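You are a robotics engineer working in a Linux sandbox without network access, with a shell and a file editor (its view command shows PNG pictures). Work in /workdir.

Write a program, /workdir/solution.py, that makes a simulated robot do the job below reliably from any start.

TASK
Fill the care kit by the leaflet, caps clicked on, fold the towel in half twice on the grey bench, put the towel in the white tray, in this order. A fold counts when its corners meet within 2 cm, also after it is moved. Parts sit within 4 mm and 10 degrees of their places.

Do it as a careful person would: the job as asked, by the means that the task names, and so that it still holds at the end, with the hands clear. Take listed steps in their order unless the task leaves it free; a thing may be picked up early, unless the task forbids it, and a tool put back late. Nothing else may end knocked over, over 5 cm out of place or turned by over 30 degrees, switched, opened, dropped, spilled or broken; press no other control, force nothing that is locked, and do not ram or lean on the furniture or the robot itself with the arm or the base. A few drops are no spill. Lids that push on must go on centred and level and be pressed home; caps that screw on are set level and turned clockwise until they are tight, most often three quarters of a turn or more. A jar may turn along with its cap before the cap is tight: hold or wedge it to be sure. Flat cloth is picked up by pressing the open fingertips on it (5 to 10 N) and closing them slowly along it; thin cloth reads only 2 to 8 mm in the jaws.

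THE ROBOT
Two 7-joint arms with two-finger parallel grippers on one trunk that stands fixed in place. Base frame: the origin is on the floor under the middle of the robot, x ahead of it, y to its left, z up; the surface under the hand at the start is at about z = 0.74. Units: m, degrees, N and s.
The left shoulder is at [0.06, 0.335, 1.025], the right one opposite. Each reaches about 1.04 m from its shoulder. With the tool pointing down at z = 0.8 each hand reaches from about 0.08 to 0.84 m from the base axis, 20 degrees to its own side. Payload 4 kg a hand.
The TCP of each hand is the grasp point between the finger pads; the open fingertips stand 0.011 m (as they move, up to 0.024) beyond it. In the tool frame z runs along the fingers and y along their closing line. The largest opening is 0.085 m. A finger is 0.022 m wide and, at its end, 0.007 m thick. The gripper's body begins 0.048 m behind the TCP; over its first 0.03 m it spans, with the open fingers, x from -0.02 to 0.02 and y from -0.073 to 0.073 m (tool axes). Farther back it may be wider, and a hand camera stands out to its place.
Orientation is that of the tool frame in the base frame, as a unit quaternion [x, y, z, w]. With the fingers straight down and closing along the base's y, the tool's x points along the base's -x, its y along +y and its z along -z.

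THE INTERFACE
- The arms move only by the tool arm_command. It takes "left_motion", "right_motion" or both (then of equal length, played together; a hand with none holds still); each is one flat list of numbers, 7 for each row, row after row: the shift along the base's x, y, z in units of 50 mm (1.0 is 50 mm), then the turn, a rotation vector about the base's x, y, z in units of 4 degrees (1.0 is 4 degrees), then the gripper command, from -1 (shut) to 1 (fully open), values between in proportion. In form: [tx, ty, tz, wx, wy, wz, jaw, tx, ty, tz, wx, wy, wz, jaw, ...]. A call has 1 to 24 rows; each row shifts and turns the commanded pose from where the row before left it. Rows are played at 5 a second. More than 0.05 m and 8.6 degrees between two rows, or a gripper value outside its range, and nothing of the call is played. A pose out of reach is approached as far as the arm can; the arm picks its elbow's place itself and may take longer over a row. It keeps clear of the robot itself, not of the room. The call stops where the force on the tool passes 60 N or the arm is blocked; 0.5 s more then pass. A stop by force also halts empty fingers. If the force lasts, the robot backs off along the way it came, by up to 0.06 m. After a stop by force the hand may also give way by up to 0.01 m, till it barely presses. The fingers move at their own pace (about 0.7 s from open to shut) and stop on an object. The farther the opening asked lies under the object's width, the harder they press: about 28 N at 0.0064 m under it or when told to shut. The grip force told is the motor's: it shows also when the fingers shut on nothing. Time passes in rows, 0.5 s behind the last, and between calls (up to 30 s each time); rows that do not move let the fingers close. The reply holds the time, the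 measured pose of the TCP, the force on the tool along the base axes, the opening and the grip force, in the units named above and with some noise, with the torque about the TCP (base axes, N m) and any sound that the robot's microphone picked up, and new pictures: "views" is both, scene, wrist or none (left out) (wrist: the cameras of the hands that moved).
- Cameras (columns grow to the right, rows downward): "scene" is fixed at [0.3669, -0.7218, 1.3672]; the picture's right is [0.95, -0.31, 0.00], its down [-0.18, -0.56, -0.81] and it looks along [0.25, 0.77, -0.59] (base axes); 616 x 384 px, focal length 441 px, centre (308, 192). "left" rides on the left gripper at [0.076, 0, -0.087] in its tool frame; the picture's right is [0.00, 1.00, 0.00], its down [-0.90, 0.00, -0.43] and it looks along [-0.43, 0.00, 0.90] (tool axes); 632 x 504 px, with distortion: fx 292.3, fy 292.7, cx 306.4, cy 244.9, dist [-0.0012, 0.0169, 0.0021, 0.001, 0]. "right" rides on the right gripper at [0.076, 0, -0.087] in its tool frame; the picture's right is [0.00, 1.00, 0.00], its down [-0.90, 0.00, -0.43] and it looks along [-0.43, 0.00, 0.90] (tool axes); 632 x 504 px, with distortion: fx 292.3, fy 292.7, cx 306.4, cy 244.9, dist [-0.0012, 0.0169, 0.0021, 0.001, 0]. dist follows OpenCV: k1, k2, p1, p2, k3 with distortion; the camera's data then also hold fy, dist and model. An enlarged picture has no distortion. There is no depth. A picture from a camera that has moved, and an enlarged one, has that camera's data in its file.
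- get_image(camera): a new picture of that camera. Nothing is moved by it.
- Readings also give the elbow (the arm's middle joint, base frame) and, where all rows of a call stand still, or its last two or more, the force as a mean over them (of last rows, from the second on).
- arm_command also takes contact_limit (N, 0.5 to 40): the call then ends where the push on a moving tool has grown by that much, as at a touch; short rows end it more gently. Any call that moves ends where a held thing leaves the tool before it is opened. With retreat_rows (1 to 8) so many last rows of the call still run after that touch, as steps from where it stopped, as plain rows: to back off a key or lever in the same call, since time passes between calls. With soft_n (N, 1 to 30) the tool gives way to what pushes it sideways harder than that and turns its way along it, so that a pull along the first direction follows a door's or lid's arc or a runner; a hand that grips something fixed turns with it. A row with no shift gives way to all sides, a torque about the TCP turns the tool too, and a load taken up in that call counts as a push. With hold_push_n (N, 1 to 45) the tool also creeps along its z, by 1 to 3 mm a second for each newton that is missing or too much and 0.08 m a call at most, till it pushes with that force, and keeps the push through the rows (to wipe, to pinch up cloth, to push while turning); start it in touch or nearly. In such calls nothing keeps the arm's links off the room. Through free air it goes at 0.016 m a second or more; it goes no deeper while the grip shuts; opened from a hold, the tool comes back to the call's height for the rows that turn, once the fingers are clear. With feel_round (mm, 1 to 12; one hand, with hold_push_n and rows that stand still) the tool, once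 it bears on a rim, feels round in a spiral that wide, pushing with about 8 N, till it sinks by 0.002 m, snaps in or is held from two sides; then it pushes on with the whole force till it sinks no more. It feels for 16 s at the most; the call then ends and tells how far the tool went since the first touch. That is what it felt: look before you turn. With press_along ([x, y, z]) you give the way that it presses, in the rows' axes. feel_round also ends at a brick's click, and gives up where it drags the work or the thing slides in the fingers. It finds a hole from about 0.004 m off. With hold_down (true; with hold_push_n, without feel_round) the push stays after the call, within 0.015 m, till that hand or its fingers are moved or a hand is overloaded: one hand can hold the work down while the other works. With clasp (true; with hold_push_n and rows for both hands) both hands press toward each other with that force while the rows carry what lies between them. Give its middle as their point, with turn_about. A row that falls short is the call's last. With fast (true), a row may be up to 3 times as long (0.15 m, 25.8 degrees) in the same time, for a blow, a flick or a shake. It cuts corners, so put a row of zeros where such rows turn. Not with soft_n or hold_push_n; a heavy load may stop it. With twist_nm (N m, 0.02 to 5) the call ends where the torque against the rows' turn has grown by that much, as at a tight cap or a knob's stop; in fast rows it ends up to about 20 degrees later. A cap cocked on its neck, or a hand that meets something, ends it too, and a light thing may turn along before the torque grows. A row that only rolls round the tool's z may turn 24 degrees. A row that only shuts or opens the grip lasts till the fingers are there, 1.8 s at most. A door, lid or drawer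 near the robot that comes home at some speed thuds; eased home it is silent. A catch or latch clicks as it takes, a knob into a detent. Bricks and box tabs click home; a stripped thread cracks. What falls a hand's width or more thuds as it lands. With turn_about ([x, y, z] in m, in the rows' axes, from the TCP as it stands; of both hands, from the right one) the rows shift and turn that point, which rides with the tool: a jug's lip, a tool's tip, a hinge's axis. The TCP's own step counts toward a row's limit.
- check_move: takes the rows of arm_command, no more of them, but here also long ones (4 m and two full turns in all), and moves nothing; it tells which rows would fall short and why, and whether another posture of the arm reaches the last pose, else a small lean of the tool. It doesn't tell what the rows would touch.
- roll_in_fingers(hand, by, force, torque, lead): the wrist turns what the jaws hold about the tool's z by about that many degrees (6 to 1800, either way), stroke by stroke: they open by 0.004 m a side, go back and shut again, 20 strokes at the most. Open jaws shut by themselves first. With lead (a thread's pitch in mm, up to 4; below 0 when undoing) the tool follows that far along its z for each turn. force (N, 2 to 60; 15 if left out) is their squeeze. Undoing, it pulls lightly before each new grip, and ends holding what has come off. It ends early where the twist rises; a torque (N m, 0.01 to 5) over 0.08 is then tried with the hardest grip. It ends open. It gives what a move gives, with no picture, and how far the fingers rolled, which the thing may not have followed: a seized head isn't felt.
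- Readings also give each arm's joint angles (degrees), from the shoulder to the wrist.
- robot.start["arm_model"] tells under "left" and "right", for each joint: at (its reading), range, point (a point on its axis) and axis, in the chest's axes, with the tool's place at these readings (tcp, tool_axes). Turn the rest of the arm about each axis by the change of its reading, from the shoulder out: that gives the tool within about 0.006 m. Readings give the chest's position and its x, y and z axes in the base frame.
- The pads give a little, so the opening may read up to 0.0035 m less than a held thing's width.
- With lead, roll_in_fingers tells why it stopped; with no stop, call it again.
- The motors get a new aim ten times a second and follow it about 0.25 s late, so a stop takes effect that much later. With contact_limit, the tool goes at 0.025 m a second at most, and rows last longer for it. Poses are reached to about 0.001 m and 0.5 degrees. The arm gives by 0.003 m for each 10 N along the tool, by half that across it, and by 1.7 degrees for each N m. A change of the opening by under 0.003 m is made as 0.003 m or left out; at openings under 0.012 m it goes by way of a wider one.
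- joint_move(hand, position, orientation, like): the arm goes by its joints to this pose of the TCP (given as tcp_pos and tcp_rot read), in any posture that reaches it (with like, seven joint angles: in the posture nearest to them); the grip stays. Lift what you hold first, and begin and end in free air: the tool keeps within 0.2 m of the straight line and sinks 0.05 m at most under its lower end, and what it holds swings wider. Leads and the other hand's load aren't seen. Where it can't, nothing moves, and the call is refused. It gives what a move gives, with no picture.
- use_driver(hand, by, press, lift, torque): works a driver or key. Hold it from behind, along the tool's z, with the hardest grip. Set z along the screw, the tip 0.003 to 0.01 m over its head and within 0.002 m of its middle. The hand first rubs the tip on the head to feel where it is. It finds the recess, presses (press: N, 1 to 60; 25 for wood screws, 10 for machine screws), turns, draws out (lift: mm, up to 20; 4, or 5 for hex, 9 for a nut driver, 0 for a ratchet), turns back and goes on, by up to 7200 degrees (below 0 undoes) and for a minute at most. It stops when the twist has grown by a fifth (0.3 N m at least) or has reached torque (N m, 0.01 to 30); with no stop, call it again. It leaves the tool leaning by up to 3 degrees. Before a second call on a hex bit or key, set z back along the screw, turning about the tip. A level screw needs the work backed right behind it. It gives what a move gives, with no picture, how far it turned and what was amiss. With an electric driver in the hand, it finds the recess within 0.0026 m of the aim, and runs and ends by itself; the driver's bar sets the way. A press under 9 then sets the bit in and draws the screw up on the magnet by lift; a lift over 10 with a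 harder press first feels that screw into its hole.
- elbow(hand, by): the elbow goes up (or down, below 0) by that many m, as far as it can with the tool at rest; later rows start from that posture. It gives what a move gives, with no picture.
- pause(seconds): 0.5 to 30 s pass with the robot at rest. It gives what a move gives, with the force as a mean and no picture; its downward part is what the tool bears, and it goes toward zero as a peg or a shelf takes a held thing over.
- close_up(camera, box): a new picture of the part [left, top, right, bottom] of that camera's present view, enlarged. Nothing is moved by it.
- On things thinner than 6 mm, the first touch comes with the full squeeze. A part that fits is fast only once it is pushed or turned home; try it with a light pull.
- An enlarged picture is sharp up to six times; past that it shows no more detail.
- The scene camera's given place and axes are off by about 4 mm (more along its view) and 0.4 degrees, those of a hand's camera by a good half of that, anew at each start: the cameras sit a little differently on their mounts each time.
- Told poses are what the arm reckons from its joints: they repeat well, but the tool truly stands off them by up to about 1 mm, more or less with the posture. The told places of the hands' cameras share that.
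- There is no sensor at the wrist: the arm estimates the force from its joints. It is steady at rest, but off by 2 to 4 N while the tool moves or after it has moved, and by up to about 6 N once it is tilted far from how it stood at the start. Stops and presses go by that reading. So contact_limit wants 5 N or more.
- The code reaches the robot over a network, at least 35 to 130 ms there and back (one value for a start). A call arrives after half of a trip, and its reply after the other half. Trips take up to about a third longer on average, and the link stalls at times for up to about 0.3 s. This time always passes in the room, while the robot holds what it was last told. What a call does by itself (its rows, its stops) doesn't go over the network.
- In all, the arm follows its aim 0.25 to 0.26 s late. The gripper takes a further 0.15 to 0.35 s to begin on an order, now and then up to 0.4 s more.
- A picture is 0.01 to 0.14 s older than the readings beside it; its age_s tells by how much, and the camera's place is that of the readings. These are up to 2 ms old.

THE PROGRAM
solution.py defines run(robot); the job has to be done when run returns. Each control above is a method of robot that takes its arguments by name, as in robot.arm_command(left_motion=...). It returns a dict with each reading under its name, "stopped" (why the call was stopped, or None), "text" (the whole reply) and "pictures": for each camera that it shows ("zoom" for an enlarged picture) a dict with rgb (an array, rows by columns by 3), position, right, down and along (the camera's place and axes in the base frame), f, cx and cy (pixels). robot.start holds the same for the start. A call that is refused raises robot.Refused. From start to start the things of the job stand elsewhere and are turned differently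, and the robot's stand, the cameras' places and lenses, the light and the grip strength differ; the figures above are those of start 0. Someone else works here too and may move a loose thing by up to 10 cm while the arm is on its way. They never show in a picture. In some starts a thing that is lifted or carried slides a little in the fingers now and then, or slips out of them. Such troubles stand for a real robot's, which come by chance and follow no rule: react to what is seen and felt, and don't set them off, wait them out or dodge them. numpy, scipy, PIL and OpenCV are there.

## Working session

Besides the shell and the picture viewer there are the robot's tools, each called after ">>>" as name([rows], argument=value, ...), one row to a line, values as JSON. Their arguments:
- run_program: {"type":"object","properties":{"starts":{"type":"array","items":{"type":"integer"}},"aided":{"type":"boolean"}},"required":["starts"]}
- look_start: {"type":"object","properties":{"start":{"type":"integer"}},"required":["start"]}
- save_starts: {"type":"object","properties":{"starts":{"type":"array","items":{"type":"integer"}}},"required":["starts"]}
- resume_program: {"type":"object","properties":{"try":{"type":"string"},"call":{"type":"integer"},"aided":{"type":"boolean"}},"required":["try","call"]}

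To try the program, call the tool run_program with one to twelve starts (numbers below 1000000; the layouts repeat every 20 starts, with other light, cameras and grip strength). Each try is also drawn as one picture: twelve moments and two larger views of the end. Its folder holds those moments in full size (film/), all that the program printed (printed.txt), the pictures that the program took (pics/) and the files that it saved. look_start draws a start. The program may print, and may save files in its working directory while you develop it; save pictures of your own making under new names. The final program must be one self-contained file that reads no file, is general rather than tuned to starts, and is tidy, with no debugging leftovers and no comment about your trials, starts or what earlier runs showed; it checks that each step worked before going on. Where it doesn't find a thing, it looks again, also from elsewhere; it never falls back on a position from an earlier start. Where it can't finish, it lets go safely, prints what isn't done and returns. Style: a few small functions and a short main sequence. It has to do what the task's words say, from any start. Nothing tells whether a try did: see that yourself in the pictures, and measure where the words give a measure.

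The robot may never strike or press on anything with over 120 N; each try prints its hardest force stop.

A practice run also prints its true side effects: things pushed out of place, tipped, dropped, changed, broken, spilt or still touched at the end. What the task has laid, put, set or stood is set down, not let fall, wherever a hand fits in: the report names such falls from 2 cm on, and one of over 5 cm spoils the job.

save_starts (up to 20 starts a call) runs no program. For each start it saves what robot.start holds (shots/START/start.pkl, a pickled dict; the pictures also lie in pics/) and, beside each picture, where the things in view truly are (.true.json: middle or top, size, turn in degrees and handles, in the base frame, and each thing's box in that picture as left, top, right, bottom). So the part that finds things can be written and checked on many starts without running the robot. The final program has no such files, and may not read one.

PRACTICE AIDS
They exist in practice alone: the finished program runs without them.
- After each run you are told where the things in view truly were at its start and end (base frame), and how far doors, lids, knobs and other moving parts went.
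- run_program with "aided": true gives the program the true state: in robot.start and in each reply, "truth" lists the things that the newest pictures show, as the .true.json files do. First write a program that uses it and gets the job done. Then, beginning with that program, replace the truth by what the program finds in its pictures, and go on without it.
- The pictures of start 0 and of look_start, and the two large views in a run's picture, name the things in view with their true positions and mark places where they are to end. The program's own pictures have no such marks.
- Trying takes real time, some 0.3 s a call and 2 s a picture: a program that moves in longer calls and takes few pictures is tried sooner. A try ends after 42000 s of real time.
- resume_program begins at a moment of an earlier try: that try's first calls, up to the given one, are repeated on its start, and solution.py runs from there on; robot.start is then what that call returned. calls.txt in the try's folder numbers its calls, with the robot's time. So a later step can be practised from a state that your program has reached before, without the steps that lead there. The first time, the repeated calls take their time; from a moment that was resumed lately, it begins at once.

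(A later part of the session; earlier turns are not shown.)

```bash
cd /workdir && cat src/c_towel.py
```

```text
# ---------------------------------------------------------------- the towel

TOWEL_SIDE = 0.297
PLY = 0.0012
PRESS = 9.0
BITE = 0.044
OVERHANG = 0.027
TILT, FLAT = 45.0, 72.0
AHEAD, DEPTH = 0.028, 0.022
LIP = 0.003
CLEAR_OF_EDGE = ((0.05, 0.09, 40), (0.065, 0.03, FLAT), (0.055, -0.04, 90))
WEDGE = ((0.001, -0.04, 100), (0.001, -0.024, 100), (0.008, -0.014, 100), (0.008, -0.006, 100), (0.0, 0.0, 100), (0.0, 0.001, FLAT))
PEEL = ((0.04, 0.0, 0.03, 40), (0.12, 0.0, 0.04, 0), (0.25, 0.0, 0.042, -35), (0.45, 0.005, 0.042, -40), (0.63, 0.01, 0.042, -40),
        (0.8, 0.015, 0.038, -40), (0.95, 0.015, 0.03, -40), (1.0, 0.015, 0.018, -40), (1.0, 0.0, 0.014, -40))
LIFT = ((0.0, 0.02, FLAT, 0), (0.1, 0.08, 45, 0), (0.35, 0.17, 12, 15), (0.6, 0.23, -4, 50), (1.0, 0.25, -10, 90))
EDGE_GRIPS = {1: (0.036, OVERHANG, 0.0), 2: (0.058, OVERHANG, 0.0), 4: (0.045, 0.037, -8.0)}
STACK_GRIP = (0.024, 0.027)
THICKNESS = {1: (0.0008, 0.00215), 2: (0.0021, 0.006), 4: (0.0034, 0.008)}
X, Y = np.eye(2)


class Spoilt(Exception):
    """The towel is not held or does not lie as it should."""


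def bench_edges(corner, camera):
    """The bench's front and left edges, from the corner where they meet; from outside, its side would confuse."""
    x, y = to_frame(corner, camera)
    run = np.linspace(0.01, 0.4, 60)
    return [(0, -s, BENCH_Z, 1, 0) for s in run[:60 if x > 0 else 1]] + [(s, 0, BENCH_Z, 0, -1) for s in run[:60 if y < 0 else 1]]


def find_bench(picture):
    """The bench's front left corner as a frame, or None."""
    plan = Plan((0.4, 0.3), 0.45, 0.004, BENCH_Z)
    pale = np.clip((plan.draw(picture, balanced(picture)[..., 2].copy()) - 0.55) / 0.25, 0, 1)
    clear = ndimage.minimum_filter(in_view(picture, project(picture, plan.points)), 7)
    front, left = [clear * sign * ndimage.gaussian_filter(pale, 1.0, order=order) for sign, order in ((1, (1, 0)), (-1, (0, 1)))]
    strength = np.minimum(ndimage.uniform_filter1d(front, 31, axis=1, origin=15), ndimage.uniform_filter1d(left, 31, axis=0, origin=-15))
    return np.r_[plan.place(np.unravel_index(strength.argmax(), strength.shape)), 0.0] if strength.max() > 0.1 else None


def warmth(picture, white=None):
    rgb = balanced(picture, white)
    return np.log(rgb[..., 0] / rgb[..., 2])


def towel_mask(picture, white=None):
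    """The orange patches of a picture with their paler sheen, but without the wooden floor."""
    warm = warmth(picture, white)
    core = cv2.erode((warm > 0.85).astype(np.uint8), np.ones((3, 3))) > 0
    mask = core.copy()
    for level in (0.7, 0.55, 0.42, 0.3):
        labels, count = ndimage.label(warm > level)
        sizes = np.bincount(labels.ravel())
        share = np.bincount(labels[mask], minlength=count + 1) / np.maximum(sizes, 1)
        share[0] = 0.0
        mask |= share[labels] > (0.2 if level > 0.6 else 0.65)
    return mask.astype(np.float32)


def free_tip(picture, white, place, reach):
    """The pixel of the towel's outermost point toward the picture's lower left, within reach of a place, or None."""
    scale, way = picture["f"] / np.linalg.norm(place - picture["position"]), unit([-0.6, 1.0])
    labels = ndimage.label(towel_mask(picture, white), np.ones((3, 3)))[0]
    pixels = np.argwhere((labels > 0) & (np.bincount(labels.ravel())[labels] > 300))[:, ::-1] + 0.5
    pixels = pixels[np.linalg.norm(pixels - project(picture, place), axis=1) < reach * scale]
    if not len(pixels):
        return None
    return pixels[pixels @ way > (pixels @ way).max() - 0.001 * scale].mean(axis=0) + 0.001 * scale * way


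def outline(plan, mask):
    """The outline of the largest patch, counter-clockwise, one point a millimetre, and its area."""
    contours, _ = cv2.findContours((mask > 0.5).astype(np.uint8), cv2.RETR_EXTERNAL, cv2.CHAIN_APPROX_NONE)
    if not contours:
        return None, 0.0
    points = plan.place(max(contours, key=cv2.contourArea)[:, 0, ::-1])
    area = 0.5 * np.sum(points[:, 0] * np.roll(points[:, 1], -1) - points[:, 1] * np.roll(points[:, 0], -1))
    points = ndimage.gaussian_filter1d(points[::1 if area > 0 else -1], 1.5, axis=0, mode="wrap")
    points = np.vstack([points, points[:1]])
    run = np.r_[0, np.cumsum(np.linalg.norm(np.diff(points, axis=0), axis=1))]
    even = np.arange(0, max(run[-1], 0.002), 0.001)
    return np.stack([np.interp(even, run, points[:, k]) for k in (0, 1)], axis=1), abs(area)


def line_through(points):
    """A point and the direction of the best line, and the points' scatter about it."""
    middle = points.mean(axis=0)
    direction = np.linalg.svd(points - middle, full_matrices=False)[2][0]
    direction *= np.sign(direction @ (points[-1] - points[0])) or 1.0
    return middle, direction, np.std((points - middle) @ across(direction))


def crossing(p, u, q, v):
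    return p + u * ((q - p) @ across(v)) / (u @ across(v))


class Tip:
    """A convex bend of the outline, with how much it looks like a corner of the towel."""

    def __init__(self, points, index):
        self.index = index
        before = line_through(stretch_of(points, index - 45, 40))
        after = line_through(stretch_of(points, index + 6, 40))
        self.angle = 180.0 - wrap(bearing(after[1]) - bearing(before[1]))
        self.inward = unit(across(before[1]) + across(after[1]))
        self.place = points[index]
        self.quality = 0.0
        if 50 < self.angle < 135:
            apex = crossing(*before[:2], *after[:2])
            gap = np.linalg.norm(apex - points[index])
            self.quality = np.exp(-0.5 * (((self.angle - 90) / 14) ** 2 + (max(gap - 0.003, 0) / 0.004) ** 2
                                          + (max(before[2], after[2]) / 0.0015) ** 2))
            if gap < 0.006:
                self.place = apex


def tips(points):
    if points is None or len(points) < 100:
        return []
    ahead, behind = np.roll(points, -16, axis=0) - points, points - np.roll(points, 16, axis=0)
    turn = np.degrees(np.arctan2(behind[:, 0] * ahead[:, 1] - behind[:, 1] * ahead[:, 0], (ahead * behind).sum(axis=1)))
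    peaks = (turn == ndimage.maximum_filter1d(turn, 31, mode="wrap")) & (turn > 28)
    return [Tip(points, int(i)) for i in np.flatnonzero(peaks)]


def tip_near(points, place, inward, reach):
    """The outermost tip of an outline near a place, or None."""
    found = [t for t in tips(points) if t.inward @ inward > 0.7 and np.linalg.norm(t.place - place) < reach]
    print("   corner", [((t.place * 1000).round().tolist(), round(t.angle), round(float(t.quality), 2)) for t in found])
    return min(found, key=lambda t: t.place @ inward, default=None)


def stretch_of(points, first, count):
    """So many points of the outline from the first on, backward if the count is negative."""
    return points.take(range(first, first + count, np.sign(count)), axis=0, mode="wrap")


def bulge(points):
    """How far a stretch of the outline strays from its chord."""
    return np.abs((points - points[0]) @ across(unit(points[-1] - points[0]))).max()


def near_corners(points, found):
    """The near left and near right corners, if a whole edge runs between them and the right side edge is straight; else None."""
    for right in found:
        if 68 < right.angle < 100 and right.quality > 0.3 and abs(bearing(right.inward) - 45) < 30 \
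                and bulge(stretch_of(points, right.index, 110)) < 0.008:
            for left in found:
                run, span = (right.index - left.index) % len(points), np.linalg.norm(left.place - right.place)
                if 0.272 < span < 0.31 and run < 325 and 60 < left.angle < 115 and bulge(stretch_of(points, left.index, run)) < 0.03:
                    return [Corner(h, t.place, wrap(bearing(t.inward) + SIDE[h] * 45)) for h, t in zip(HANDS, (left, right))]
    return None


def outermost(points, corner, reach):
    """The point of the outline that lies farthest out at a corner, within reach of it, and how much of the corner is missing there."""
    axes = np.array([corner.point(1, 0), corner.point(0, 1)]) - corner.place
    near = [] if points is None else points[np.linalg.norm(points - corner.place, axis=1) < reach]
    if not len(near):
        raise Spoilt("a corner is not where it should be")
    place = near[(near @ axes.sum(axis=0)).argmin()]
    local = (points - place) @ axes.T
    edges = [local[(np.abs(local[:, k] - 0.055) < 0.025) & (local[:, 1 - k] < 0.02), 1 - k] for k in (0, 1)]
    return place, -0.707 * sum(np.median(edge) for edge in edges if len(edge))


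def grips(points, found, combed):
    """Pairs of tips to lift the towel by, each with its worth; from the first to the second the towel is on the left.
    A whole edge is best. A corner and a point of one of its edges bring a whole edge out; once the towel is combed,
    its nearest tip is a corner. A heap is taken by its longest, sharpest lobes."""
    middle, area = points.mean(axis=0), cv2.contourArea(points.astype(np.float32))
    for a in found:
        for b in found:
            run, span = (b.index - a.index) % len(points), np.linalg.norm(b.place - a.place)
            if 0.25 < span < 0.325 and run < 350 and bulge(stretch_of(points, a.index, run)) < 0.025 and area > 0.05 \
                    and max(abs(a.angle - 90), abs(b.angle - 90)) < 28 and max(a.quality, b.quality) > 0.3:
                yield 3 + a.quality + b.quality - abs(span - TOWEL_SIDE) / 0.04, a, b
            elif 0.08 < span and run < len(points) / 2:
                lobes = sum(min(np.linalg.norm(t.place - middle), 0.13) - max(t.angle, 45) / 1000 for t in (a, b))
                yield 10 * lobes - 5 * span - 0.6, a, b
        trailing = combed and a.angle < 115 and a.place[0] < points[:, 0].min() + 0.005
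        for way in (1, -1) * int(trailing or a.quality > 0.35):
            arm = next((n for n in range(60, 260, 5) if bulge(stretch_of(points, a.index, way * n)) > 0.004 + 3e-5 * n), 260)
            if arm > 125 or trailing:
                b = Tip(points, (a.index + way * np.clip(arm - 20, 115, 210)) % len(points))
                b.inward, b.quality = 0.707 * across(way * unit(b.place - a.place)), 0.0
                yield (1 + 0.5 * max(a.quality, trailing) + arm / 400 + 0.15 * (b.place[1] > a.place[1]), *(a, b)[::way])


def ranked(points, found, combed):
    """The grips with their worth, the best first. The near edge, which was combed last, is the likeliest to be clean."""
    options = []
    for worth, a, b in grips(points, found, combed):
        for grip in (Grip(a, b, 1.0), Grip(b, a, -1.0)):
            _, angle, _, inward = grip.line()
            options += [(worth + 0.3 * inward[0] * (worth > 1) - 0.02 * abs(angle - 90) / 90, grip)] * int(abs(angle - 90) < 115)
    return sorted(options, key=lambda option: -option[0])


def quad(points):
    """The outline's outermost points toward its four corners: near left, near right, far left, far right."""
    turn = cv2.minAreaRect((points * 1000).astype(np.float32))[2]
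    ahead = heading((turn + 45) % 90 - 45)
    return np.array([points[np.argmax(points @ (x * ahead + y * across(ahead)))] for x in (-1, 1) for y in (1, -1)])


def neat(points, area, length):
    """Whether an outline is that of the towel folded to half its side by this length, with nothing standing out."""
    sides = np.sort(cv2.minAreaRect((points * 1000).astype(np.float32))[1]) / 1000 if area > 0.01 else np.zeros(2)
    print("   neat", (sides * 1000).round().tolist(), round(area, 4), round(area / max(sides.prod(), 1e-6), 3))
    return (np.abs(sides - [TOWEL_SIDE / 2, length] - 0.008) < 0.022).all() and area > 0.82 * sides.prod()


def touch_pose(xy, up, yaw, lean, opening):
    """The pose with the lowest edge of the fingertips up above the bench at xy."""
    p = pose(at_height(xy, BENCH_Z + up), yaw, lean, opening)
    return changed(p, 0.009 * np.sin(np.radians(np.linalg.norm(lean))) * UP - finger_length(opening) * rotation(p).apply(UP))


def level_pose(hand, xy, up, yaw, opening=0.0, lean=(0.0, 0.0)):
    """The touch pose, leant further as the arm's reach needs; open fingertips stay level."""
    away = unit(xy - SHOULDER[hand][:2])
    p = within_reach(hand, touch_pose(xy, up, yaw, lean, opening), heading(yaw) * np.sign(heading(yaw) @ away) if opening else away)
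    return touch_pose(xy, up, yaw, p[4:6], opening)


def pad_pose(corner, layers):
    """The left hand with its open fingertips just inside a near left corner of so many layers: one behind the other,
    or, to turn the folded towel, on both sides of its diagonal."""
    if layers == 4:
        return level_pose("left", corner.point(0.068, 0.074), layers * PLY, 135 + corner.angle, OPEN)
    p = touch_pose(corner.point(0.06, 0.047), layers * PLY, 270 + corner.angle, (0.0, 0.0), OPEN)
    return within_reach("left", p, heading(corner.angle))


def fingertip(p, side=0.0):
    """The point between the fingertips or, with a side, the end of that pad."""
    return p[:3] + rotation(p).apply([0.0, side * p[6] / 2, finger_length(p[6])])


def opened(p, opening, side=0.0):
    """The pose with another opening in which that fingertip keeps its place."""
    new = changed(p, opening=opening)
    return changed(new, fingertip(p, side) - fingertip(new, side))


def face_pose(hand, xy, up, angle, opening=0.0, tilt=TILT, roll=0.0, back=0.0):
    """The hand at its own side of the towel, whose side edges run at angle, with the fingers leant inward
    by tilt and backward by back. The end of the lower pad is up above the bench at xy."""
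    p = pose(UP, 180 + angle + SIDE[hand] * roll, tilt * heading(angle - SIDE[hand] * 90) - back * heading(angle), opening)
    return changed(p, at_height(xy, BENCH_Z + up) - fingertip(p, -SIDE[hand]))


def eased(hand, poses_of):
    """The poses that poses_of gives for the least backward lean at which the arm is at ease in them all."""
    options = map(poses_of, sorted(range(-20, 40), key=abs))
    return next((poses for poses in options if all(at_ease(hand, p) for p in poses)), poses_of(0))


def easy_face_pose(hand, xy, up, angle, tilt=TILT, roll=0.0, back=0.0):
    return eased(hand, lambda more: [face_pose(hand, xy, up, angle, 0.0, tilt, roll, back + more)])[0]


class Corner:
    """A near corner of the towel on a hand's side."""

    def __init__(self, hand, place, angle):
        self.hand, self.place, self.angle = hand, place, angle

    def point(self, ahead, inward):
        return self.place + ahead * heading(self.angle) + inward * heading(self.angle - SIDE[self.hand] * 90)


class Grip:
    """A tip for each hand. The towel lies to the right of the line from the right hand to the left one, if the way is 1."""
    inset = {"left": 0.026, "right": 0.026}

    def __init__(self, left, right, way):
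        self.ends, self.way = {"left": left, "right": right}, way

    def line(self):
        """Centre, angle and span of two pinches just inside the tips, and the direction into the towel."""
        left, right = [t.place + self.inset[h] * t.inward for h, t in self.ends.items()]
        return (left + right) / 2, 90 + wrap(bearing(left - right) - 90), np.linalg.norm(left - right), -self.way * across(unit(left - right))
```

```bash
cd /workdir && sed -n 1,290p src/d_fold.py
```

```text
class Pinches:
    """Both hands upright on a line of the towel. The line's angle is the bearing from the right hand to the left."""
    length = TOWEL_SIDE - BITE

    def __init__(self, centre, angle, span, end_centre):
        self.span, self.turn, self.room = span, {}, 0.155
        for hand in HANDS:
            ends = [(a, easy_yaw(hand, self.point(hand, c, a))) for c, a in ((centre, angle), (end_centre, 90))]
            twist = {turn: max(abs(a + turn - easy) for a, easy in ends) for turn in range(-360, 541, 180)}
            outward = [turn for turn in twist if (turn % 360 == 180) == (hand == "left") and twist[turn] < 140]
            turn = min(outward or twist, key=twist.get)
            self.turn[hand] = min([turn + skew for skew in (0, 15, -15, 30, -30, 45, -45)], key=lambda t: max(
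                18, np.linalg.norm(level_pose(hand, self.point(hand, centre, angle), 0.0, angle + t, BITE)[4:6])))
            self.room = self.room if outward else 0.22

    def point(self, hand, centre, angle):
        return centre + SIDE[hand] * self.span / 2 * heading(angle)

    def poses(self, centre, angle, up, opening=0.0, tilt=(0.0, 0.0)):
        """The hands lean apart as they need room."""
        apart = np.clip((self.room - self.span) * 160, 0, 18)
        return {h: level_pose(h, self.point(h, centre, angle), up, angle + turn, opening,
                              tilt - SIDE[h] * apart * heading(angle + turn) * np.sign(heading(turn)[0]))
                for h, turn in self.turn.items()}

    def hanging(self, x, y, up):
        return self.poses(np.array([x, y - 0.4 * max(0.26 - self.span, 0.0)]), 90, up, tilt=X * np.clip((x - 0.26) * 200, -20, 0))


class Faces:
    """Both hands on the corners of an edge, which they hold from the sides by its faces."""
    length = TOWEL_SIDE - AHEAD
    span = TOWEL_SIDE - 2 * DEPTH - 0.012

    def poses(self, centre, angle, up, turned):
        """The hands roll, so that the towel leaves them ahead (turned 0), downward (1) or backward (2)."""
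        tilt = TILT + np.interp(turned, [0.0, 1.0, 1.5], [0, 10, -5])
        return {h: easy_face_pose(h, centre + SIDE[h] * self.span / 2 * heading(angle), up, angle - 90, tilt, 80 * turned, 8 * turned)
                for h in HANDS}

    def hanging(self, x, y, up):
        return self.poses(np.array([x, y]), 90, up, 1.0)


def laying_way(centre, angle):
    """Poses of the right hand, which holds the folded towel by its corners, from over a place till it lies there."""
    diagonal = heading(angle + 45)
    end = Corner("right", centre - 0.1 * diagonal, angle).point(*STACK_GRIP)
    way = [easy_face_pose("right", end + 0.158 * along * diagonal, 0.017 + 0.147 * rise, angle + 45 * turned, 48 - 3 * turned, 90 * turned)
           for along, rise, turned in ((1.0, 1.8, 1.0), (1.0, 1.0, 1.0), (0.7, 0.8, 0.85), (0.4, 0.58, 0.55), (0.15, 0.3, 0.2), (0.0, 0.0, 0.0))]
    return [{"right": p} for p in way]


class Towel:
    def __init__(self, arms):
        self.arms = arms
        self.front = self.left = self.spot = None
        self.passes = 0

    # ------------------------------------------------------------ looking

    def view(self, target, distance, yaw, lean=9.0, off_axis=16.5, outward=None, **others):
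        """The left hand's picture of a place on the bench."""
        p = within_reach("left", view_pose("left", at_height(target, BENCH_Z), distance, yaw, lean, off_axis), outward)
        self.arms.move({"left": p, **others}, step=0.05, rest=1, views="wrist")
        return self.arms.seen("left")

    def survey_bench(self):
        """Measure the bench's front and left edges, and the left camera's mounting."""
        for target, yaw in (((0.42, 0.28), 270), ((0.35, 0.25), 180), ((0.45, 0.5), 270), ((0.45, 0.1), 270)):
            pictures = [self.view(target, 0.52, yaw)]
            guess = find_bench(pictures[0])
            if guess is None:
                continue
            pictures += [self.view(guess[:2] + place, 0.26, yaw, 0, 20, X)
                         for place, yaw in (((0.14, -0.05), 270), ((0.07, -0.1), 180), ((0.14, -0.06), 90))]
            corner, mount, share = fit_edges(bench_edges, [dict(p, rgb=p["rgb"][..., 2:].repeat(3, axis=2)) for p in pictures],
                                             guess, np.zeros(6), 0.012)
            print("bench", corner.round(4).tolist(), (mount * 1000).round(1), round(share, 2))
            if share > 0.6:
                self.arms.mount["left"] = mount
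                self.front, self.left = from_frame(corner, [0.0, -0.15])[0], from_frame(corner, [0.12, 0.0])[1]
                self.spot = np.array([np.clip(0.36, self.front + 0.035, self.front + 0.085) + TOWEL_SIDE / 2, self.left - 0.17])
                return
        raise Failed("the bench's edges were not found")

    def park(self, y):
        """The right hand's waiting pose. A twisted arm is lifted and brought there at once."""
        arms, p = self.arms, pose([0.48, y, BENCH_Z + 0.28], 205)
        if arms.twisted("right"):
            here = arms.pose["right"]
            arms.go("right", within_reach("right", changed(here, -0.04 * np.r_[Y, 0.0], z=max(here[2], BENCH_Z + 0.22), opening=OPEN)), step=0.05)
            arms.untwist("right", p)
        return p

    def shape(self, picture, centre, half):
        """Outline and area of the towel round a place. Beyond the bench's edges, the floor is of a warm colour too."""
        plan = Plan(centre, half, 0.001, BENCH_Z + 0.003)
        on_bench = (plan.points[..., 0] > self.front + 0.003) & (plan.points[..., 1] < self.left - 0.003)
        return outline(plan, plan.draw(picture, warmth(picture)) > np.where(on_bench, 0.45, 0.85))

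    def shape_below(self, place, distance=0.24):
        """The towel's outline and area round a place, seen from straight above."""
        yaw = 90 if self.arms.pose["left"][3] < 150 else 270
        points, area = self.shape(self.view(place, distance, yaw, 0, 20, X), place, 0.17)
        self.note("find")
        if area < 0.002:
            raise Spoilt("the towel is not where it should be")
        return points, area

    def look(self, centre, room=0.0):
        """Outline and area of the towel, seen from above."""
        yaw = min((180, 270), key=lambda y: abs(y - self.arms.pose["left"][3]))
        picture = self.view(centre, 0.45, yaw, right=self.park(min(centre[1] - 0.38, -0.25) - room))
        self.arms.untwist("right")
        return self.shape(picture, centre, 0.35)

    def locate(self):
        """The towel's outline and area from right above it. It is looked for where it is laid out, then round about."""
        for place in self.spot + [(0.0, -0.02), (0.0, -0.25), (0.2, 0.0), (-0.15, 0.0)]:
            points, area = self.look(place)
            if area > 0.004:
                middle = points.mean(axis=0)
                return self.look(middle) if np.linalg.norm(middle - place) > 0.08 else (points, area)
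        raise Failed("the towel was not found on the bench")

    def find(self, corner, reach):
        """The corner as it is seen from straight above."""
        tip = tip_near(self.shape_below(corner.point(0.02, 0.02))[0], corner.place, heading(corner.angle - SIDE[corner.hand] * 45), reach)
        if tip is None:
            raise Spoilt("a corner is not where it should be")
        return Corner(corner.hand, tip.place, wrap(bearing(tip.inward) + SIDE[corner.hand] * 45))

    # ------------------------------------------------------------ handling cloth

    def sweep(self, poses, opening, sides):
        """Work the fingers slowly to an opening while one fingertip of each hand keeps its place."""
        paths, steps = {}, int(max(abs(opening - p[6]) for p in poses.values()) / 0.007) + 1
        for h, p in poses.items():
            gaps = p[6] + np.clip(np.arange(-1, steps + 2) / steps, 0, 1) * (opening - p[6])
            sway = 0.0006 * rotation(p).apply([1.0, 0.0, 0.0])
            paths[h] = [changed(opened(p, gaps[k], sides[h]), sway * (k % 2), opening=gaps[k + 1]) for k in range(steps + 2)]
        if self.arms.play(paths):
            self.arms.move({h: path[-1] for h, path in paths.items()}, rest=2)

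    def press(self, poses, force):
        """Set the fingertips down. Returns the poses in which they press with that force."""
        arms = self.arms
        arms.move({h: changed(p, 0.025 * UP) for h, p in poses.items()}, step=0.025, rest=2)
        free = {h: arms.force(h)[2] for h in poses}
        poses = {h: changed(p, -(0.001 + 0.0003 * force) * UP) for h, p in poses.items()}
        arms.move({h: changed(p, 0.012 * UP) for h, p in poses.items()}, poses, step=0.02, rest=2)
        return {h: changed(p, np.clip((arms.force(h)[2] - free[h] - force) * 0.0003, -0.003, 0.006) * UP) for h, p in poses.items()}

    def glide(self, *goals, speed=0.02, rest=0, **options):
        """Move through the goals with a gentle start and stop, so that the towel does not swing."""
        hands = list(goals[0])
        nodes = np.array([[self.arms.pose[h] for h in hands]] + [[goal[h] for h in hands] for goal in goals])
        spans = np.abs(np.diff(nodes, axis=0))
        cost = np.maximum(np.linalg.norm(spans[..., :3], axis=-1) / speed,
                          (spans[..., 3] + np.linalg.norm(spans[..., 4:6], axis=-1)) / 8).max(axis=1)
        run = np.r_[0, np.cumsum(cost + 1e-6)]
        pace = np.r_[np.convolve(np.ones(int(np.ceil(run[-1]))), np.ones(4) / 4), np.zeros(rest)]
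        reached = np.cumsum(pace) / pace.sum() * run[-1]
        return self.arms.play({h: [np.array([np.interp(r, run, column) for column in nodes[:, k].T]) for r in reached]
                               for k, h in enumerate(hands)}, **options)

    def gripping(self, hand):
        return self.arms.pose[hand][6] == 0.0 and self.arms.width(hand) > 0.0005

    def carry(self, *goals, **options):
        """Glide with the towel in every hand that moves."""
        why = self.glide(*goals, **options)
        if why or not all(map(self.gripping, goals[0])):
            raise Spoilt(why or "the towel is not in the fingers")

    def let_go(self, hands, opening):
        """Open the fingers, draw them back and go up."""
        arms = self.arms
        arms.move({h: changed(arms.pose[h], opening=opening) for h in hands}, rest=1)
        back = {h: within_reach(h, changed(arms.pose[h], -0.05 * rotation(arms.pose[h]).apply(UP))) for h in hands}
        arms.move(back, {h: within_reach(h, changed(p, 0.05 * UP)) for h, p in back.items()}, step=0.025)

    def withdraw(self, uppers, way=0.035, rise=0.003):
        """Lift the upper fingers, which are on these sides, and draw the lower ones out from under the towel."""
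        arms = self.arms
        self.sweep({h: arms.pose[h] for h in uppers}, 0.018, {h: -side for h, side in uppers.items()})
        back = {h: within_reach(h, changed(arms.pose[h], at_height(-way * unit(arms.pose[h][4:6]), rise))) for h in uppers}
        arms.move(back, step=0.012)
        arms.move({h: within_reach(h, changed(p, 0.08 * UP)) for h, p in back.items()}, rest=1)
        self.note("off")

    def put_down(self):
        """Let go of the towel, in the middle of the free part of the bench if the hands hold it up, and go up."""
        arms = self.arms
        shut = [h for h in HANDS if arms.pose[h][6] == 0.0]
        ends = [fingertip(arms.pose[h]) for h in shut if self.gripping(h)]
        if any(end[2] > BENCH_Z + 0.04 for end in ends):
            middle = np.mean(ends, axis=0)
            shift = at_height(self.spot - middle[:2], 0.0)
            self.glide(*[{h: within_reach(h, changed(arms.pose[h], step)) for h in shut} for step in (
                0.04 * UP, shift - 0.06 * np.r_[X, 0.0] + 0.04 * UP, shift + np.r_[0.06 * X, BENCH_Z + 0.05 - middle[2]])], speed=0.03)
        if shut:
            self.let_go(shut, 0.05)

    def push(self, stops, force):
        """Set the left hand's open fingertips on the towel and take it through the stops, each a dict of poses by hand."""
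        arms, start = self.arms, stops[0]["left"]
        arms.go("left", changed(start, 0.1 * UP), step=0.05)
        arms.untwist("left")
        sunk = self.press({"left": start}, force)["left"][:3] - start[:3]
        self.glide(*[dict(stop, left=changed(stop["left"], sunk)) for stop in stops], speed=0.015)
        arms.go("left", changed(stops[-1]["left"], 0.02 * UP), changed(stops[-1]["left"], 0.08 * UP), step=0.03)
        self.note("slid")

    def at_edge(self, x, out, up, opening, tilt=FLAT):
        """The left hand, held nearly flat, with the end of its lower pad so far out from the bench's left edge."""
        return face_pose("left", np.array([x, self.left + out]), up, 0.0, opening, tilt)

    def take_left(self, place, layers):
        """Wedge the left hand's lower finger under what droops over the left edge beside a corner's place, and shut.
        If what it gets is not as thick as so many layers, it lets go again. Returns whether it holds them."""
        arms, x = self.arms, place[0] + EDGE_GRIPS[layers][0]
        clear = [self.at_edge(x, out, up, 0.078, tilt) for out, up, tilt in CLEAR_OF_EDGE]
        arms.go("left", *clear, step=0.04)
        arms.go("left", *[self.at_edge(x, LIP + out, up, 0.078, tilt) for out, up, tilt in WEDGE], step=0.012, rest=1)
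        self.note("under")
        self.sweep({"left": arms.pose["left"]}, 0.0, {"left": -1.0})
        arms.go("left", arms.pose["left"], rest=1)
        self.note("gripped")
        if THICKNESS[layers][0] < arms.width("left") < THICKNESS[layers][1]:
            return True
        self.sweep({"left": arms.pose["left"]}, 0.03, {"left": -1.0})
        arms.go("left", *clear[::-1], step=0.025)
        return False

    def pulls(self, corner, layers, follow=None):
        """Pull a corner of so many layers out over the bench's left edge and yield its place; if that is not enough, do it
        again. A right hand that holds the towel follows by the pose that follow gives. The folded towel is measured by
        its inner side, for it slides off if it is pulled too far."""
        _, out, angle = EDGE_GRIPS[layers]
        end = Corner("left", np.array([max(corner.place[0], 0.31, self.front + 0.05), self.left + out]), angle)
        for _ in range(3):
            stops = [{"left": pad_pose(c, layers)} for c in (corner, end)]
            if follow:
                stops[0]["right"], stops[1]["right"] = self.arms.pose["right"], follow(end)
            self.push(stops, 6.0)
            points = self.shape_below(end.point(0.02, 0.075 if layers == 4 else 0.035), 0.3 if layers == 4 else 0.24)[0]
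            x = (points[np.abs(points[:, 1] - self.left + 0.012) < 0.012, 0] - (out + 0.024) * heading(angle)[1]).min(initial=end.place[0])
            beside = points[np.abs(points[:, 0] - x - 0.035) < 0.035, 1]
            y = beside.min(initial=9.0) + TOWEL_SIDE / 2 + 0.011 if layers == 4 else beside.max(initial=-9.0)
            print("   edge", round(x - end.place[0], 3), "overhang", round(y - self.left, 3), round(beside.max(initial=-9.0) - self.left, 3))
            if abs(y - self.left) > 0.08 or abs(x - end.place[0]) > 0.05:
                break
            if -0.016 < y - end.place[1] < 0.013:
                yield np.array([x, end.place[1]])
            corner = Corner("left", np.array([x, y + 0.006]), angle)
        raise Spoilt("the left hand did not get the towel's edge")

    def take_right(self, corner):
        """The left hand pinches the right side edge up. The right hand looks at the corner that then hangs free
        from two sides, and shuts on it."""
        arms, yaw = self.arms, 270 + corner.angle
        pinch = touch_pose(corner.point(0.07 + BITE / 2, 0.028), PLY, yaw, (0.0, 0.0), BITE)
        lifted = touch_pose(corner.point(0.065, 0.028), 0.095, yaw, -35 * heading(corner.angle + 90), 0.0)
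        tip = at_height(corner.point(0.03, -0.017), BENCH_Z + 0.035)

        def round_tip(back, *shifts):
            p = face_pose("right", tip, 0.0, corner.angle, 0.0, 55, -65, back)
            return [changed(p, tip + rotation(p).apply(np.add([AHEAD, 0.0, DEPTH], shift)) - fingertip(p), opening=0.07) for shift in shifts]

        wait, *views = eased("right", lambda back: round_tip(back, (0.03, 0.0, -0.13), (-0.01, 0.025, -0.07), (-0.01, -0.025, -0.07)))
        arms.move({"left": changed(pinch, 0.08 * UP), "right": wait}, step=0.05)
        self.sweep(self.press({"left": pinch}, PRESS), 0.0, {"left": -1.0})
        self.carry({"left": lifted})
        pictures, pixels = [], []
        for view in views:
            arms.go("right", view, step=0.025, rest=2, views="wrist")
            self.note("flank")
            wide = arms.seen("right")
            pictures.append(arms.close_up("right", wide, tip, 0.055))
            pixels.append(lowest_point(pictures[-1], bench_colour(wide), tip, 0.05))
        expected, (tip, miss) = tip, triangulate(pictures, pixels, tip)
        print("   flank", ((tip - expected) * 1000).round().tolist(), round(miss * 1000, 1))
        self.note("tip", tip)
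        if miss > 0.004 or np.linalg.norm(tip - expected) > 0.05 or tip[2] < BENCH_Z + 0.01:
            raise Spoilt("no corner hangs from the left hand")
        before, grip = eased("right", lambda back: round_tip(back, (0.0, 0.0, -0.05), (0.0, 0.0, 0.0)))
```

```bash
cd /workdir && sed -n 290,540p src/d_fold.py; cat src/e_main.py; cat exp_towel15.py
```

```text
        before, grip = eased("right", lambda back: round_tip(back, (0.0, 0.0, -0.05), (0.0, 0.0, 0.0)))
        arms.go("right", before, grip, step=0.015, rest=1, contact_limit=15)
        arms.go("right", changed(grip, opening=0.0), rest=1)
        self.note("rightgrip")
        self.let_go(["left"], 0.04)
        self.carry({"right": easy_face_pose("right", corner.point(AHEAD - 0.01, DEPTH + 0.01), 0.022, corner.angle)})

    # ------------------------------------------------------------ spreading

    def raised(self, hold, centre, angle):
        """The way up from two pinches to where the towel hangs free."""
        top = np.array([self.front + 0.08, self.spot[1]])
        return [hold.poses(centre + share * (top - centre), angle + share * (90 - angle), up)
                for share, up in ((0.3, 0.16), (0.65, 0.26))] + [hold.hanging(*top, hold.length + 0.047)]

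    def approach(self, hold, centre, angle):
        """The way to just above two pinches."""
        poses = hold.poses(centre, angle, 0.1, BITE)
        return {h: within_reach(h, changed(p, at_height(0.03 * SIDE[h] * heading(angle), 0.08))) for h, p in poses.items()}, poses

    def choose_grip(self, options, skip):
        """The best pair of tips that the hands can take and lay out, after skipping so many."""
        usable = []
        for worth, grip in options[:12]:
            centre, angle, span, _ = grip.line()
            hold = Pinches(centre, angle, span, self.spot)
            ok = self.arms.reaches(*self.approach(hold, centre, angle), hold.poses(centre, angle, 0.0, BITE), *self.raised(hold, centre, angle))
            print("option", round(worth, 2), (centre * 1000).round().tolist(), round(angle), round(span, 3), hold.turn, ok)
            usable += [(grip, hold)] * ok
            if len(usable) > skip:
                break
        if not usable:
            raise Failed("the towel shows no edge that the hands can take")
        return usable[-1]

    def comb(self, hold):
        """Pull the hanging towel taut between the hands, and draw it onto the bench over the front edge."""
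        arms, y, top = self.arms, self.spot[1], hold.length + 0.047
        self.note("lifted")
        before = hold.span - np.linalg.norm(fingertip(arms.pose["left"]) - fingertip(arms.pose["right"]))
        hold.span += 0.12
        arms.move(hold.hanging(self.front + 0.08, y, top), step=0.005, contact_limit=5)
        hold.span = before + np.linalg.norm(fingertip(arms.pose["left"]) - fingertip(arms.pose["right"])) - 0.005
        print("span", round(hold.span, 3))
        self.carry(hold.hanging(self.front + 0.06, y, top))
        self.carry(*[hold.hanging(self.front + x, y, up) for x, up in ((-0.035, top - 0.02), (-0.035, top - 0.11), (0.12, 0.09))],
                   hold.hanging(self.spot[0] - TOWEL_SIDE / 2 + hold.length - 0.015, y, 0.055), rest=1)
        self.passes += 1
        self.note("drawn")

    def lay_out(self, grip, hold):
        """Pinch the towel up by two tips, comb it and let go. The inner fingers keep their place as they shut."""
        arms = self.arms
        above, near = self.approach(hold, *grip.line()[:2])
        arms.move(above, step=0.05)
        for hand in HANDS:
            arms.untwist(hand)
        arms.move(near, step=0.05, rest=2, views="wrist")
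        grip.ends = {h: t.quality > 0.1 and tip_near(self.shape(arms.seen(h), t.place, 0.16)[0], t.place, t.inward, 0.015) or t
                     for h, t in grip.ends.items()}
        centre, angle, hold.span, inward = grip.line()
        poses = self.press(hold.poses(centre, angle, PLY / 2, BITE, inward * np.degrees(PLY / BITE)), PRESS)
        self.note("pressed")
        self.sweep(poses, 0.0, {h: np.round(rotation(p).apply([0.0, 1.0, 0.0])[:2] @ inward * 0.7) for h, p in poses.items()})
        self.note("shut")
        hold.span -= 0.008
        self.carry(hold.poses(centre + inward * BITE / 2, angle, 0.04), speed=0.02)
        self.carry(*self.raised(hold, centre, angle), speed=0.04)
        self.comb(hold)
        self.glide(hold.hanging(arms.pose["left"][0] + 0.02, self.spot[1], 0.005), rest=1)
        self.let_go(HANDS, 0.06)

    def spread(self):
        """Lay the towel out till its near corners are clean. Returns them."""
        best, stalled, combed = 0.0, 0, False
        for _ in range(4):
            points, area = self.locate()
            self.note(f"look area {area:.4f}")
            best, stalled = max(best, area), 0 if area > best + 0.003 or area > 0.078 else stalled + 1
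            found = [t for t in tips(points) if t.place[0] > self.front + 0.003 and t.place[1] < self.left - 0.003]
            print([((t.place * 1000).round().tolist(), round(t.angle), round(float(t.quality), 2)) for t in found if t.angle < 125])
            corners = near_corners(points, found)
            if corners and area > 0.052:
                return corners
            try:
                self.lay_out(*self.choose_grip(ranked(points, found, combed), stalled // 2 % 2))
                combed = True
            except Spoilt as trouble:
                print("SPOILT", trouble)
                self.put_down()
                combed = False
        raise Failed("the towel could not be spread out")

    # ------------------------------------------------------------ folding

    def take_edge(self, left, right):
        """Take the near corners by their faces, the right one first, lift the towel and comb it."""
        arms, hold = self.arms, Faces()
        self.take_right(self.find(right, 0.03))
        self.note("right off")
        for place in self.pulls(self.find(left, 0.1), 1, lambda end: easy_face_pose("right", end.point(AHEAD, 0.262), 0.022, 0.0)):
            if self.take_left(place, 1):
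                break
        self.note("left off")
        ends = [fingertip(arms.pose[h])[:2] for h in HANDS]
        centre, angle, top = np.mean(ends, axis=0), bearing(ends[0] - ends[1]), np.array([self.front + 0.08, self.spot[1]])
        self.carry({h: changed(arms.pose[h], 0.015 * UP) for h in HANDS}, hold.poses(centre, angle, 0.04, 0.0))
        self.note("held")
        self.carry(*[hold.poses(centre + share * (top - centre), angle + share * (90 - angle), up, turned)
                     for share, up, turned in ((0.3, 0.16, 0.8), (1.0, hold.length + 0.047, 1.0))], speed=0.04)
        self.comb(hold)
        return hold

    def lay_flat(self, hold):
        """Lay the edge that the hands hold down beyond the rest, and let go."""
        self.carry(hold.poses(self.spot + (TOWEL_SIDE / 2 - AHEAD + 0.005) * X, 90, 0.027, 1.35))
        self.let_go(HANDS, 0.05)

    def draw_out(self):
        """Bring the towel to lie flat with its far edge in the hands. Each pass swaps the near and the far edge, and the
        corners that the heap was pinched by stay creased: they must be in the hands now, so that they end up inside."""
        hold = self.take_edge(*self.spread())
        if self.passes % 2 == 0:
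            self.lay_flat(hold)
            hold = self.take_edge(*self.spread())
        return hold

    def first_fold(self, hold):
        """Lay the far edge, which the hands hold, onto the near one. If its corners are not clean, it is laid back.
        The hands stop short by what the corners creep on when they are let go."""
        arms, radius = self.arms, TOWEL_SIDE / 2 - AHEAD
        near = {h: fingertip(arms.pose[h])[:2] + (0.045 - hold.length) * X + SIDE[h] * 0.02 * Y for h in HANDS}
        uneven = (hold.span + 0.005 + 2 * DEPTH - TOWEL_SIDE) / 2

        def arc(turn):
            left, right = near["left"] + [0.009, 0.004], near["right"] + [-0.002, 0.002]
            along, ahead = unit(left - right), AHEAD + radius * (1 + heading(turn)[0])
            return hold.poses((left + right) / 2 - ahead * across(along) + uneven * along, bearing(along),
                              0.011 + 0.7 * radius * heading(turn)[1], np.interp(turn, [8, 45, 75, 170], [1.5, 1.0, 1.0, 0.0]))

        for turns, reach in (((45, 60, 75, 90, 105), 0.09), ((120, 140), 0.04)):
            self.carry(*map(arc, turns), rest=1, views="wrist")
            self.note("arc")
            seen = {h: outermost(self.shape(arms.seen(h), near[h], 0.16)[0], Corner(h, near[h], 0.0), reach) for h in HANDS}
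            near = {h: place for h, (place, _) in seen.items()}
            self.note("near", seen)
        if max(gap for _, gap in seen.values()) > 0.013 or not 0.272 < np.linalg.norm(near["left"] - near["right"]) < 0.31 \
                or abs(uneven) > 0.008:
            self.carry(*map(arc, (120, 90, 60, 45)), speed=0.03)
            self.lay_flat(hold)
            raise Spoilt("the corners are not clean")
        self.carry(arc(155), arc(168), arc(180), speed=0.012, rest=1)
        self.note("landed")
        self.withdraw(SIDE)

    def second_fold(self):
        """Pull the left end over the bench's edge, grip it and peel it over onto the right end. Returns the corners there.
        It lands a little too far back and is drawn forward, which pulls its free part straight."""
        points, area = self.look(self.spot - 0.075 * X, 0.3)
        self.note("FOLD1")
        if not neat(points, area, TOWEL_SIDE):
            raise Spoilt("the first fold is askew")
        corners = quad(points)
        angle = bearing(corners[0] - corners[1]) - 90
        for end in self.pulls(Corner("left", self.find(Corner("left", corners[0], angle), 0.03).place, angle), 2):
            near = self.find(Corner("right", end - 0.285 * Y, 0.0), 0.05).place
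            self.note("stack", near)
            if self.take_left(end, 2):
                break
        self.note("left off")
        start, corners = fingertip(self.arms.pose["left"])[:2], Corner("right", near, bearing(end - near) - 90)
        goal = corners.point(start[0] - end[0] - 0.004, end[1] - start[1] + 0.004)
        way = [{"left": face_pose("left", start + share * (goal - start) + aside * X, up, share * corners.angle, 0.0, tilt)}
               for share, aside, up, tilt in PEEL]
        self.carry(*way[:-4])
        self.carry(*way[-4:], speed=0.015, rest=1)
        self.note("over")
        self.withdraw({"left": -1.0})
        return corners

    # ------------------------------------------------------------ stowing

    def check_folded(self, corners):
        """Look whether the towel is a neat square. Returns its corners as they are seen."""
        points, area = self.shape_below(corners.point(0.075, 0.075), 0.3)
        self.note("FOLD2")
        tip = tip_near(points, corners.place, heading(corners.angle + 45), 0.04)
        if not neat(points, area, TOWEL_SIDE / 2) or tip is None:
            raise Spoilt("the second fold is askew")
        return Corner("right", tip.place, (cv2.minAreaRect((points * 1000).astype(np.float32))[2] + 45) % 90 - 45)

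    def pick_folded(self, corners):
        """Turn the folded towel's open side out over the left edge, and take it with the left hand. Returns the corners' place."""
        return next(place for place in self.pulls(Corner("left", corners.place, corners.angle + 90), 4) if self.take_left(place, 4))

    def hand_over(self, place):
        """Lift the folded towel, whose corners lie at a place beside the left hand's fingers, and pass them to the right hand."""
        arms, angle = self.arms, EDGE_GRIPS[4][2]
        self.note("left off")
        start, top = fingertip(arms.pose["left"])[:2], np.array([max(0.4, self.front + 0.12), self.left - 0.22])
        self.carry(*[{"left": face_pose("left", start + share * (top - start), up, 0.0, 0.0, tilt, roll)} for share, up, tilt, roll in (
            (0.0, 0.02, FLAT, 0), (0.1, 0.08, 60, 20), (0.35, 0.19, 45, 70), (1.0, 0.29, TILT + angle, 90))], speed=0.03)
        tips = fingertip(arms.pose["left"]) + rotation(arms.pose["left"]).apply([place[0] - start[0], 0.0, start[1] - place[1]])
        self.note("tip", tips)
        facing = face_pose("right", top, 0.29, 0.0, 0.0, TILT, 90)
        for further in (0.0, 0.008):
            grip = changed(facing, tips + rotation(facing).apply([STACK_GRIP[0] + further, 0.0, STACK_GRIP[1]]) - fingertip(facing))
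            arms.go("right", changed(grip, rotation(grip).apply(-0.07 * UP), opening=0.07), step=0.05)
            self.note("offered")
            arms.go("right", changed(grip, opening=0.07), step=0.02, rest=1)
            arms.go("right", grip, rest=1)
            self.note("right off")
            if arms.width("right") > THICKNESS[4][0]:
                self.let_go(["left"], 0.03)
                arms.go("left", changed(arms.pose["left"], 0.12 * np.r_[Y, 0.0]))
                self.note("passed")
                return
            self.let_go(["right"], 0.07)
        raise Spoilt("the right hand did not get all layers")

    def lay_in(self, tray):
        """Lay the towel that hangs in the right hand into the tray's empty part, the hand clear of the foam's side."""
        arms, centre = self.arms, from_frame(tray, POCKET)
        easy = easy_yaw("right", centre)
        ways = [laying_way(centre, easy - 157 + wrap(tray[2] + side - easy + 157)) for side in (0, 90, -90)]

        def strain(way):
            poses = [goal["right"] for goal in way]
            return max(abs(stretch("right", p) - 0.48) for p in poses) + max(abs(p[3] - easy) for p in poses) / 1500

        print("ways", [round(strain(way), 2) for way in ways])
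        way = next((way for way in sorted(ways, key=strain) if arms.reaches(*way)), None)
        if way is None:
            raise Spoilt("the tray is out of reach")
        self.carry(way[0], speed=0.03, rest=2)
        self.note("overtray")
        self.carry(*way[1:], speed=0.018, rest=1)
        self.note("laid")
        self.withdraw({"right": -1.0}, 0.045, 0.01)

    def check_stowed(self, tray):
        """Look whether the towel lies in the tray's empty part as a neat square."""
        arms, centre = self.arms, from_frame(tray, POCKET)
        arms.go("right", within_reach("right", changed(arms.pose["right"], z=BENCH_Z + 0.17)))
        view = view_pose("right", at_height(centre, BENCH_Z), 0.3, arms.pose["right"][3], 0, 20)
        arms.go("right", within_reach("right", view), rest=1, views="wrist")
        points, area = self.shape(arms.seen("right"), centre, 0.14)
        self.note("END")
        if not neat(points, area, TOWEL_SIDE / 2) or np.abs(to_frame(tray, points) - POCKET).max() > 0.1:
            raise Failed("the towel does not lie neatly in the tray")


# ---------------------------------------------------------------- the job

def fold_and_stow(towel, kit, undone):
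    """Fold the towel twice and lay it in the tray. What goes wrong is put down and begun anew."""
    towel.survey_bench()
    for _ in range(4):
        undone[:] = STEPS[1:]
        try:
            towel.first_fold(towel.draw_out())
            corners = towel.check_folded(towel.second_fold())
            undone.pop(0)
            tray = kit.locate_tray()
            towel.hand_over(towel.pick_folded(corners))
            towel.lay_in(tray)
            towel.check_stowed(tray)
            return undone.clear()
        except Spoilt as trouble:
            print("Beginning anew:", trouble)
            towel.put_down()
    raise Failed("the towel went wrong again and again")


def run(robot):
    arms = Arms(robot)
    kit, towel, undone = Kit(arms), Towel(arms), list(STEPS)
    try:
        kit.fill()
        fold_and_stow(towel, kit, undone)
    except (Failed, robot.Refused) as why:
        print(f"Not done: {', '.join(undone)} ({why}).")
import sys; sys.path.insert(0,'/workdir')
import os, sol, dev, json, pickle, glob, copy
from sol import *
dev.install(sol)
CFG={}
def corners(self):
    t=dev.truth(self.arms.reply,'towel') or dev.PICS.get('truth')
    return np.array(t['own_corners'])
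def nearest(self,p):
    c=corners(self); return c[np.linalg.norm(c-p,axis=1).argmin()]
def in_tool(p,c): return rotation(p).inv().apply(c-fingertip(p))
mm=lambda v:(np.asarray(v)*1000).round().astype(int).tolist()
# tag: (hand whose fingertips the scene camera enlarges or 'c' for the corners, hand cameras to take)
SHOTS={'lifted':(None,[]),'gripped':(None,['left']),'FOLD1':(None,[]),'FOLD2':(None,[]),'look':(None,[]),'END':(None,[]),
       'laid':(None,[]),'off':(None,[]),'find':(None,[]),'arc':(None,[]),'over':('left',[]),'offered':(None,['right'])}
def note(self,tag,value=None):
    arms=self.arms; c=corners(self); arms.mount['scene']=np.zeros(6); CFG['towel']=self
    if tag=='tip': return dev.log('   tip err',mm(value-nearest(self,value)))
    if tag.endswith(' off'):
        p=arms.pose[tag.split()[0]]; d=np.linalg.norm(c-fingertip(p),axis=1)
        return dev.log('   ',tag,[mm(in_tool(p,k)) for k in c[d<max(0.1,d.min()+1e-6)]],'w',round(arms.width(tag.split()[0])*1000,1))
    if tag=='near':
        b=c[np.argsort(c[:,2])[:2]]; b=b[np.argsort(-b[:,1])]
        return dev.log('   near err',[(mm(value[h][0]-b[k,:2]),'z',mm(b[k,2]-0.74),'gap',mm(value[h][1])) for k,h in enumerate(HANDS)],mm(np.linalg.norm(value['left'][0]-value['right'][0])))
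    if tag=='stack':
        return dev.log('   stack err',[mm(value-k[:2]) for k in c[np.argsort(c[:,1])[:2]]])
    dev.note(self,tag); tag=tag.split()[0]
    if tag=='look':
        CFG.setdefault('t0',arms.reply['t'])
        if arms.reply['t']-CFG['t0']>LIMIT: raise Failed('dev time limit')
    if tag not in SHOTS: return
    who,cams=SHOTS[tag]; pics={h:p for h,p in (arms.reply.get('pictures') or {}).items() if h in HANDS}; zoom={}
    if who:
        point=c.mean(axis=0) if who=='c' else fingertip(arms.pose[who])-0.04*UP
        zoom['scene']=arms.close_up('scene',arms.robot.start['pictures']['scene'],point,0.16)
    for h in cams:
        if h not in pics: pics[h]=arms.robot.get_image(camera=h)['pictures'][h]
    n=len(glob.glob('snap_*.pkl'))
    pickle.dump(dict(tag=tag,t=arms.reply['t'],wide={h:remounted(p,arms.mount[h]) for h,p in pics.items()},zoom=zoom,corners=c,pose={h:p.copy() for h,p in arms.pose.items()}),open(f'snap_{n:02d}_{tag}.pkl','wb'))
Towel.note=note
KIT=False
real_survey=Towel.survey_bench
def survey(self):
    CFG['towel']=self; dev.log('KIT done',self.arms.reply['t']); real_survey(self)
Towel.survey_bench=survey
if not KIT:
    Kit.fill=lambda self:None
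    Kit.locate_tray=lambda self:np.array([CFG['towel'].front+0.24,CFG['towel'].left-0.23,0.0])
real_check=Towel.check_stowed
def check(self,tray):
    try: real_check(self,tray)
    finally: dev.log('in tray',mm(to_frame(tray,corners(self))-POCKET))
Towel.check_stowed=check
def run(robot):
    dev.watch(robot,None); dev.count_pics(robot); CFG.clear()
    sol.run(robot)
LIMIT=205
```

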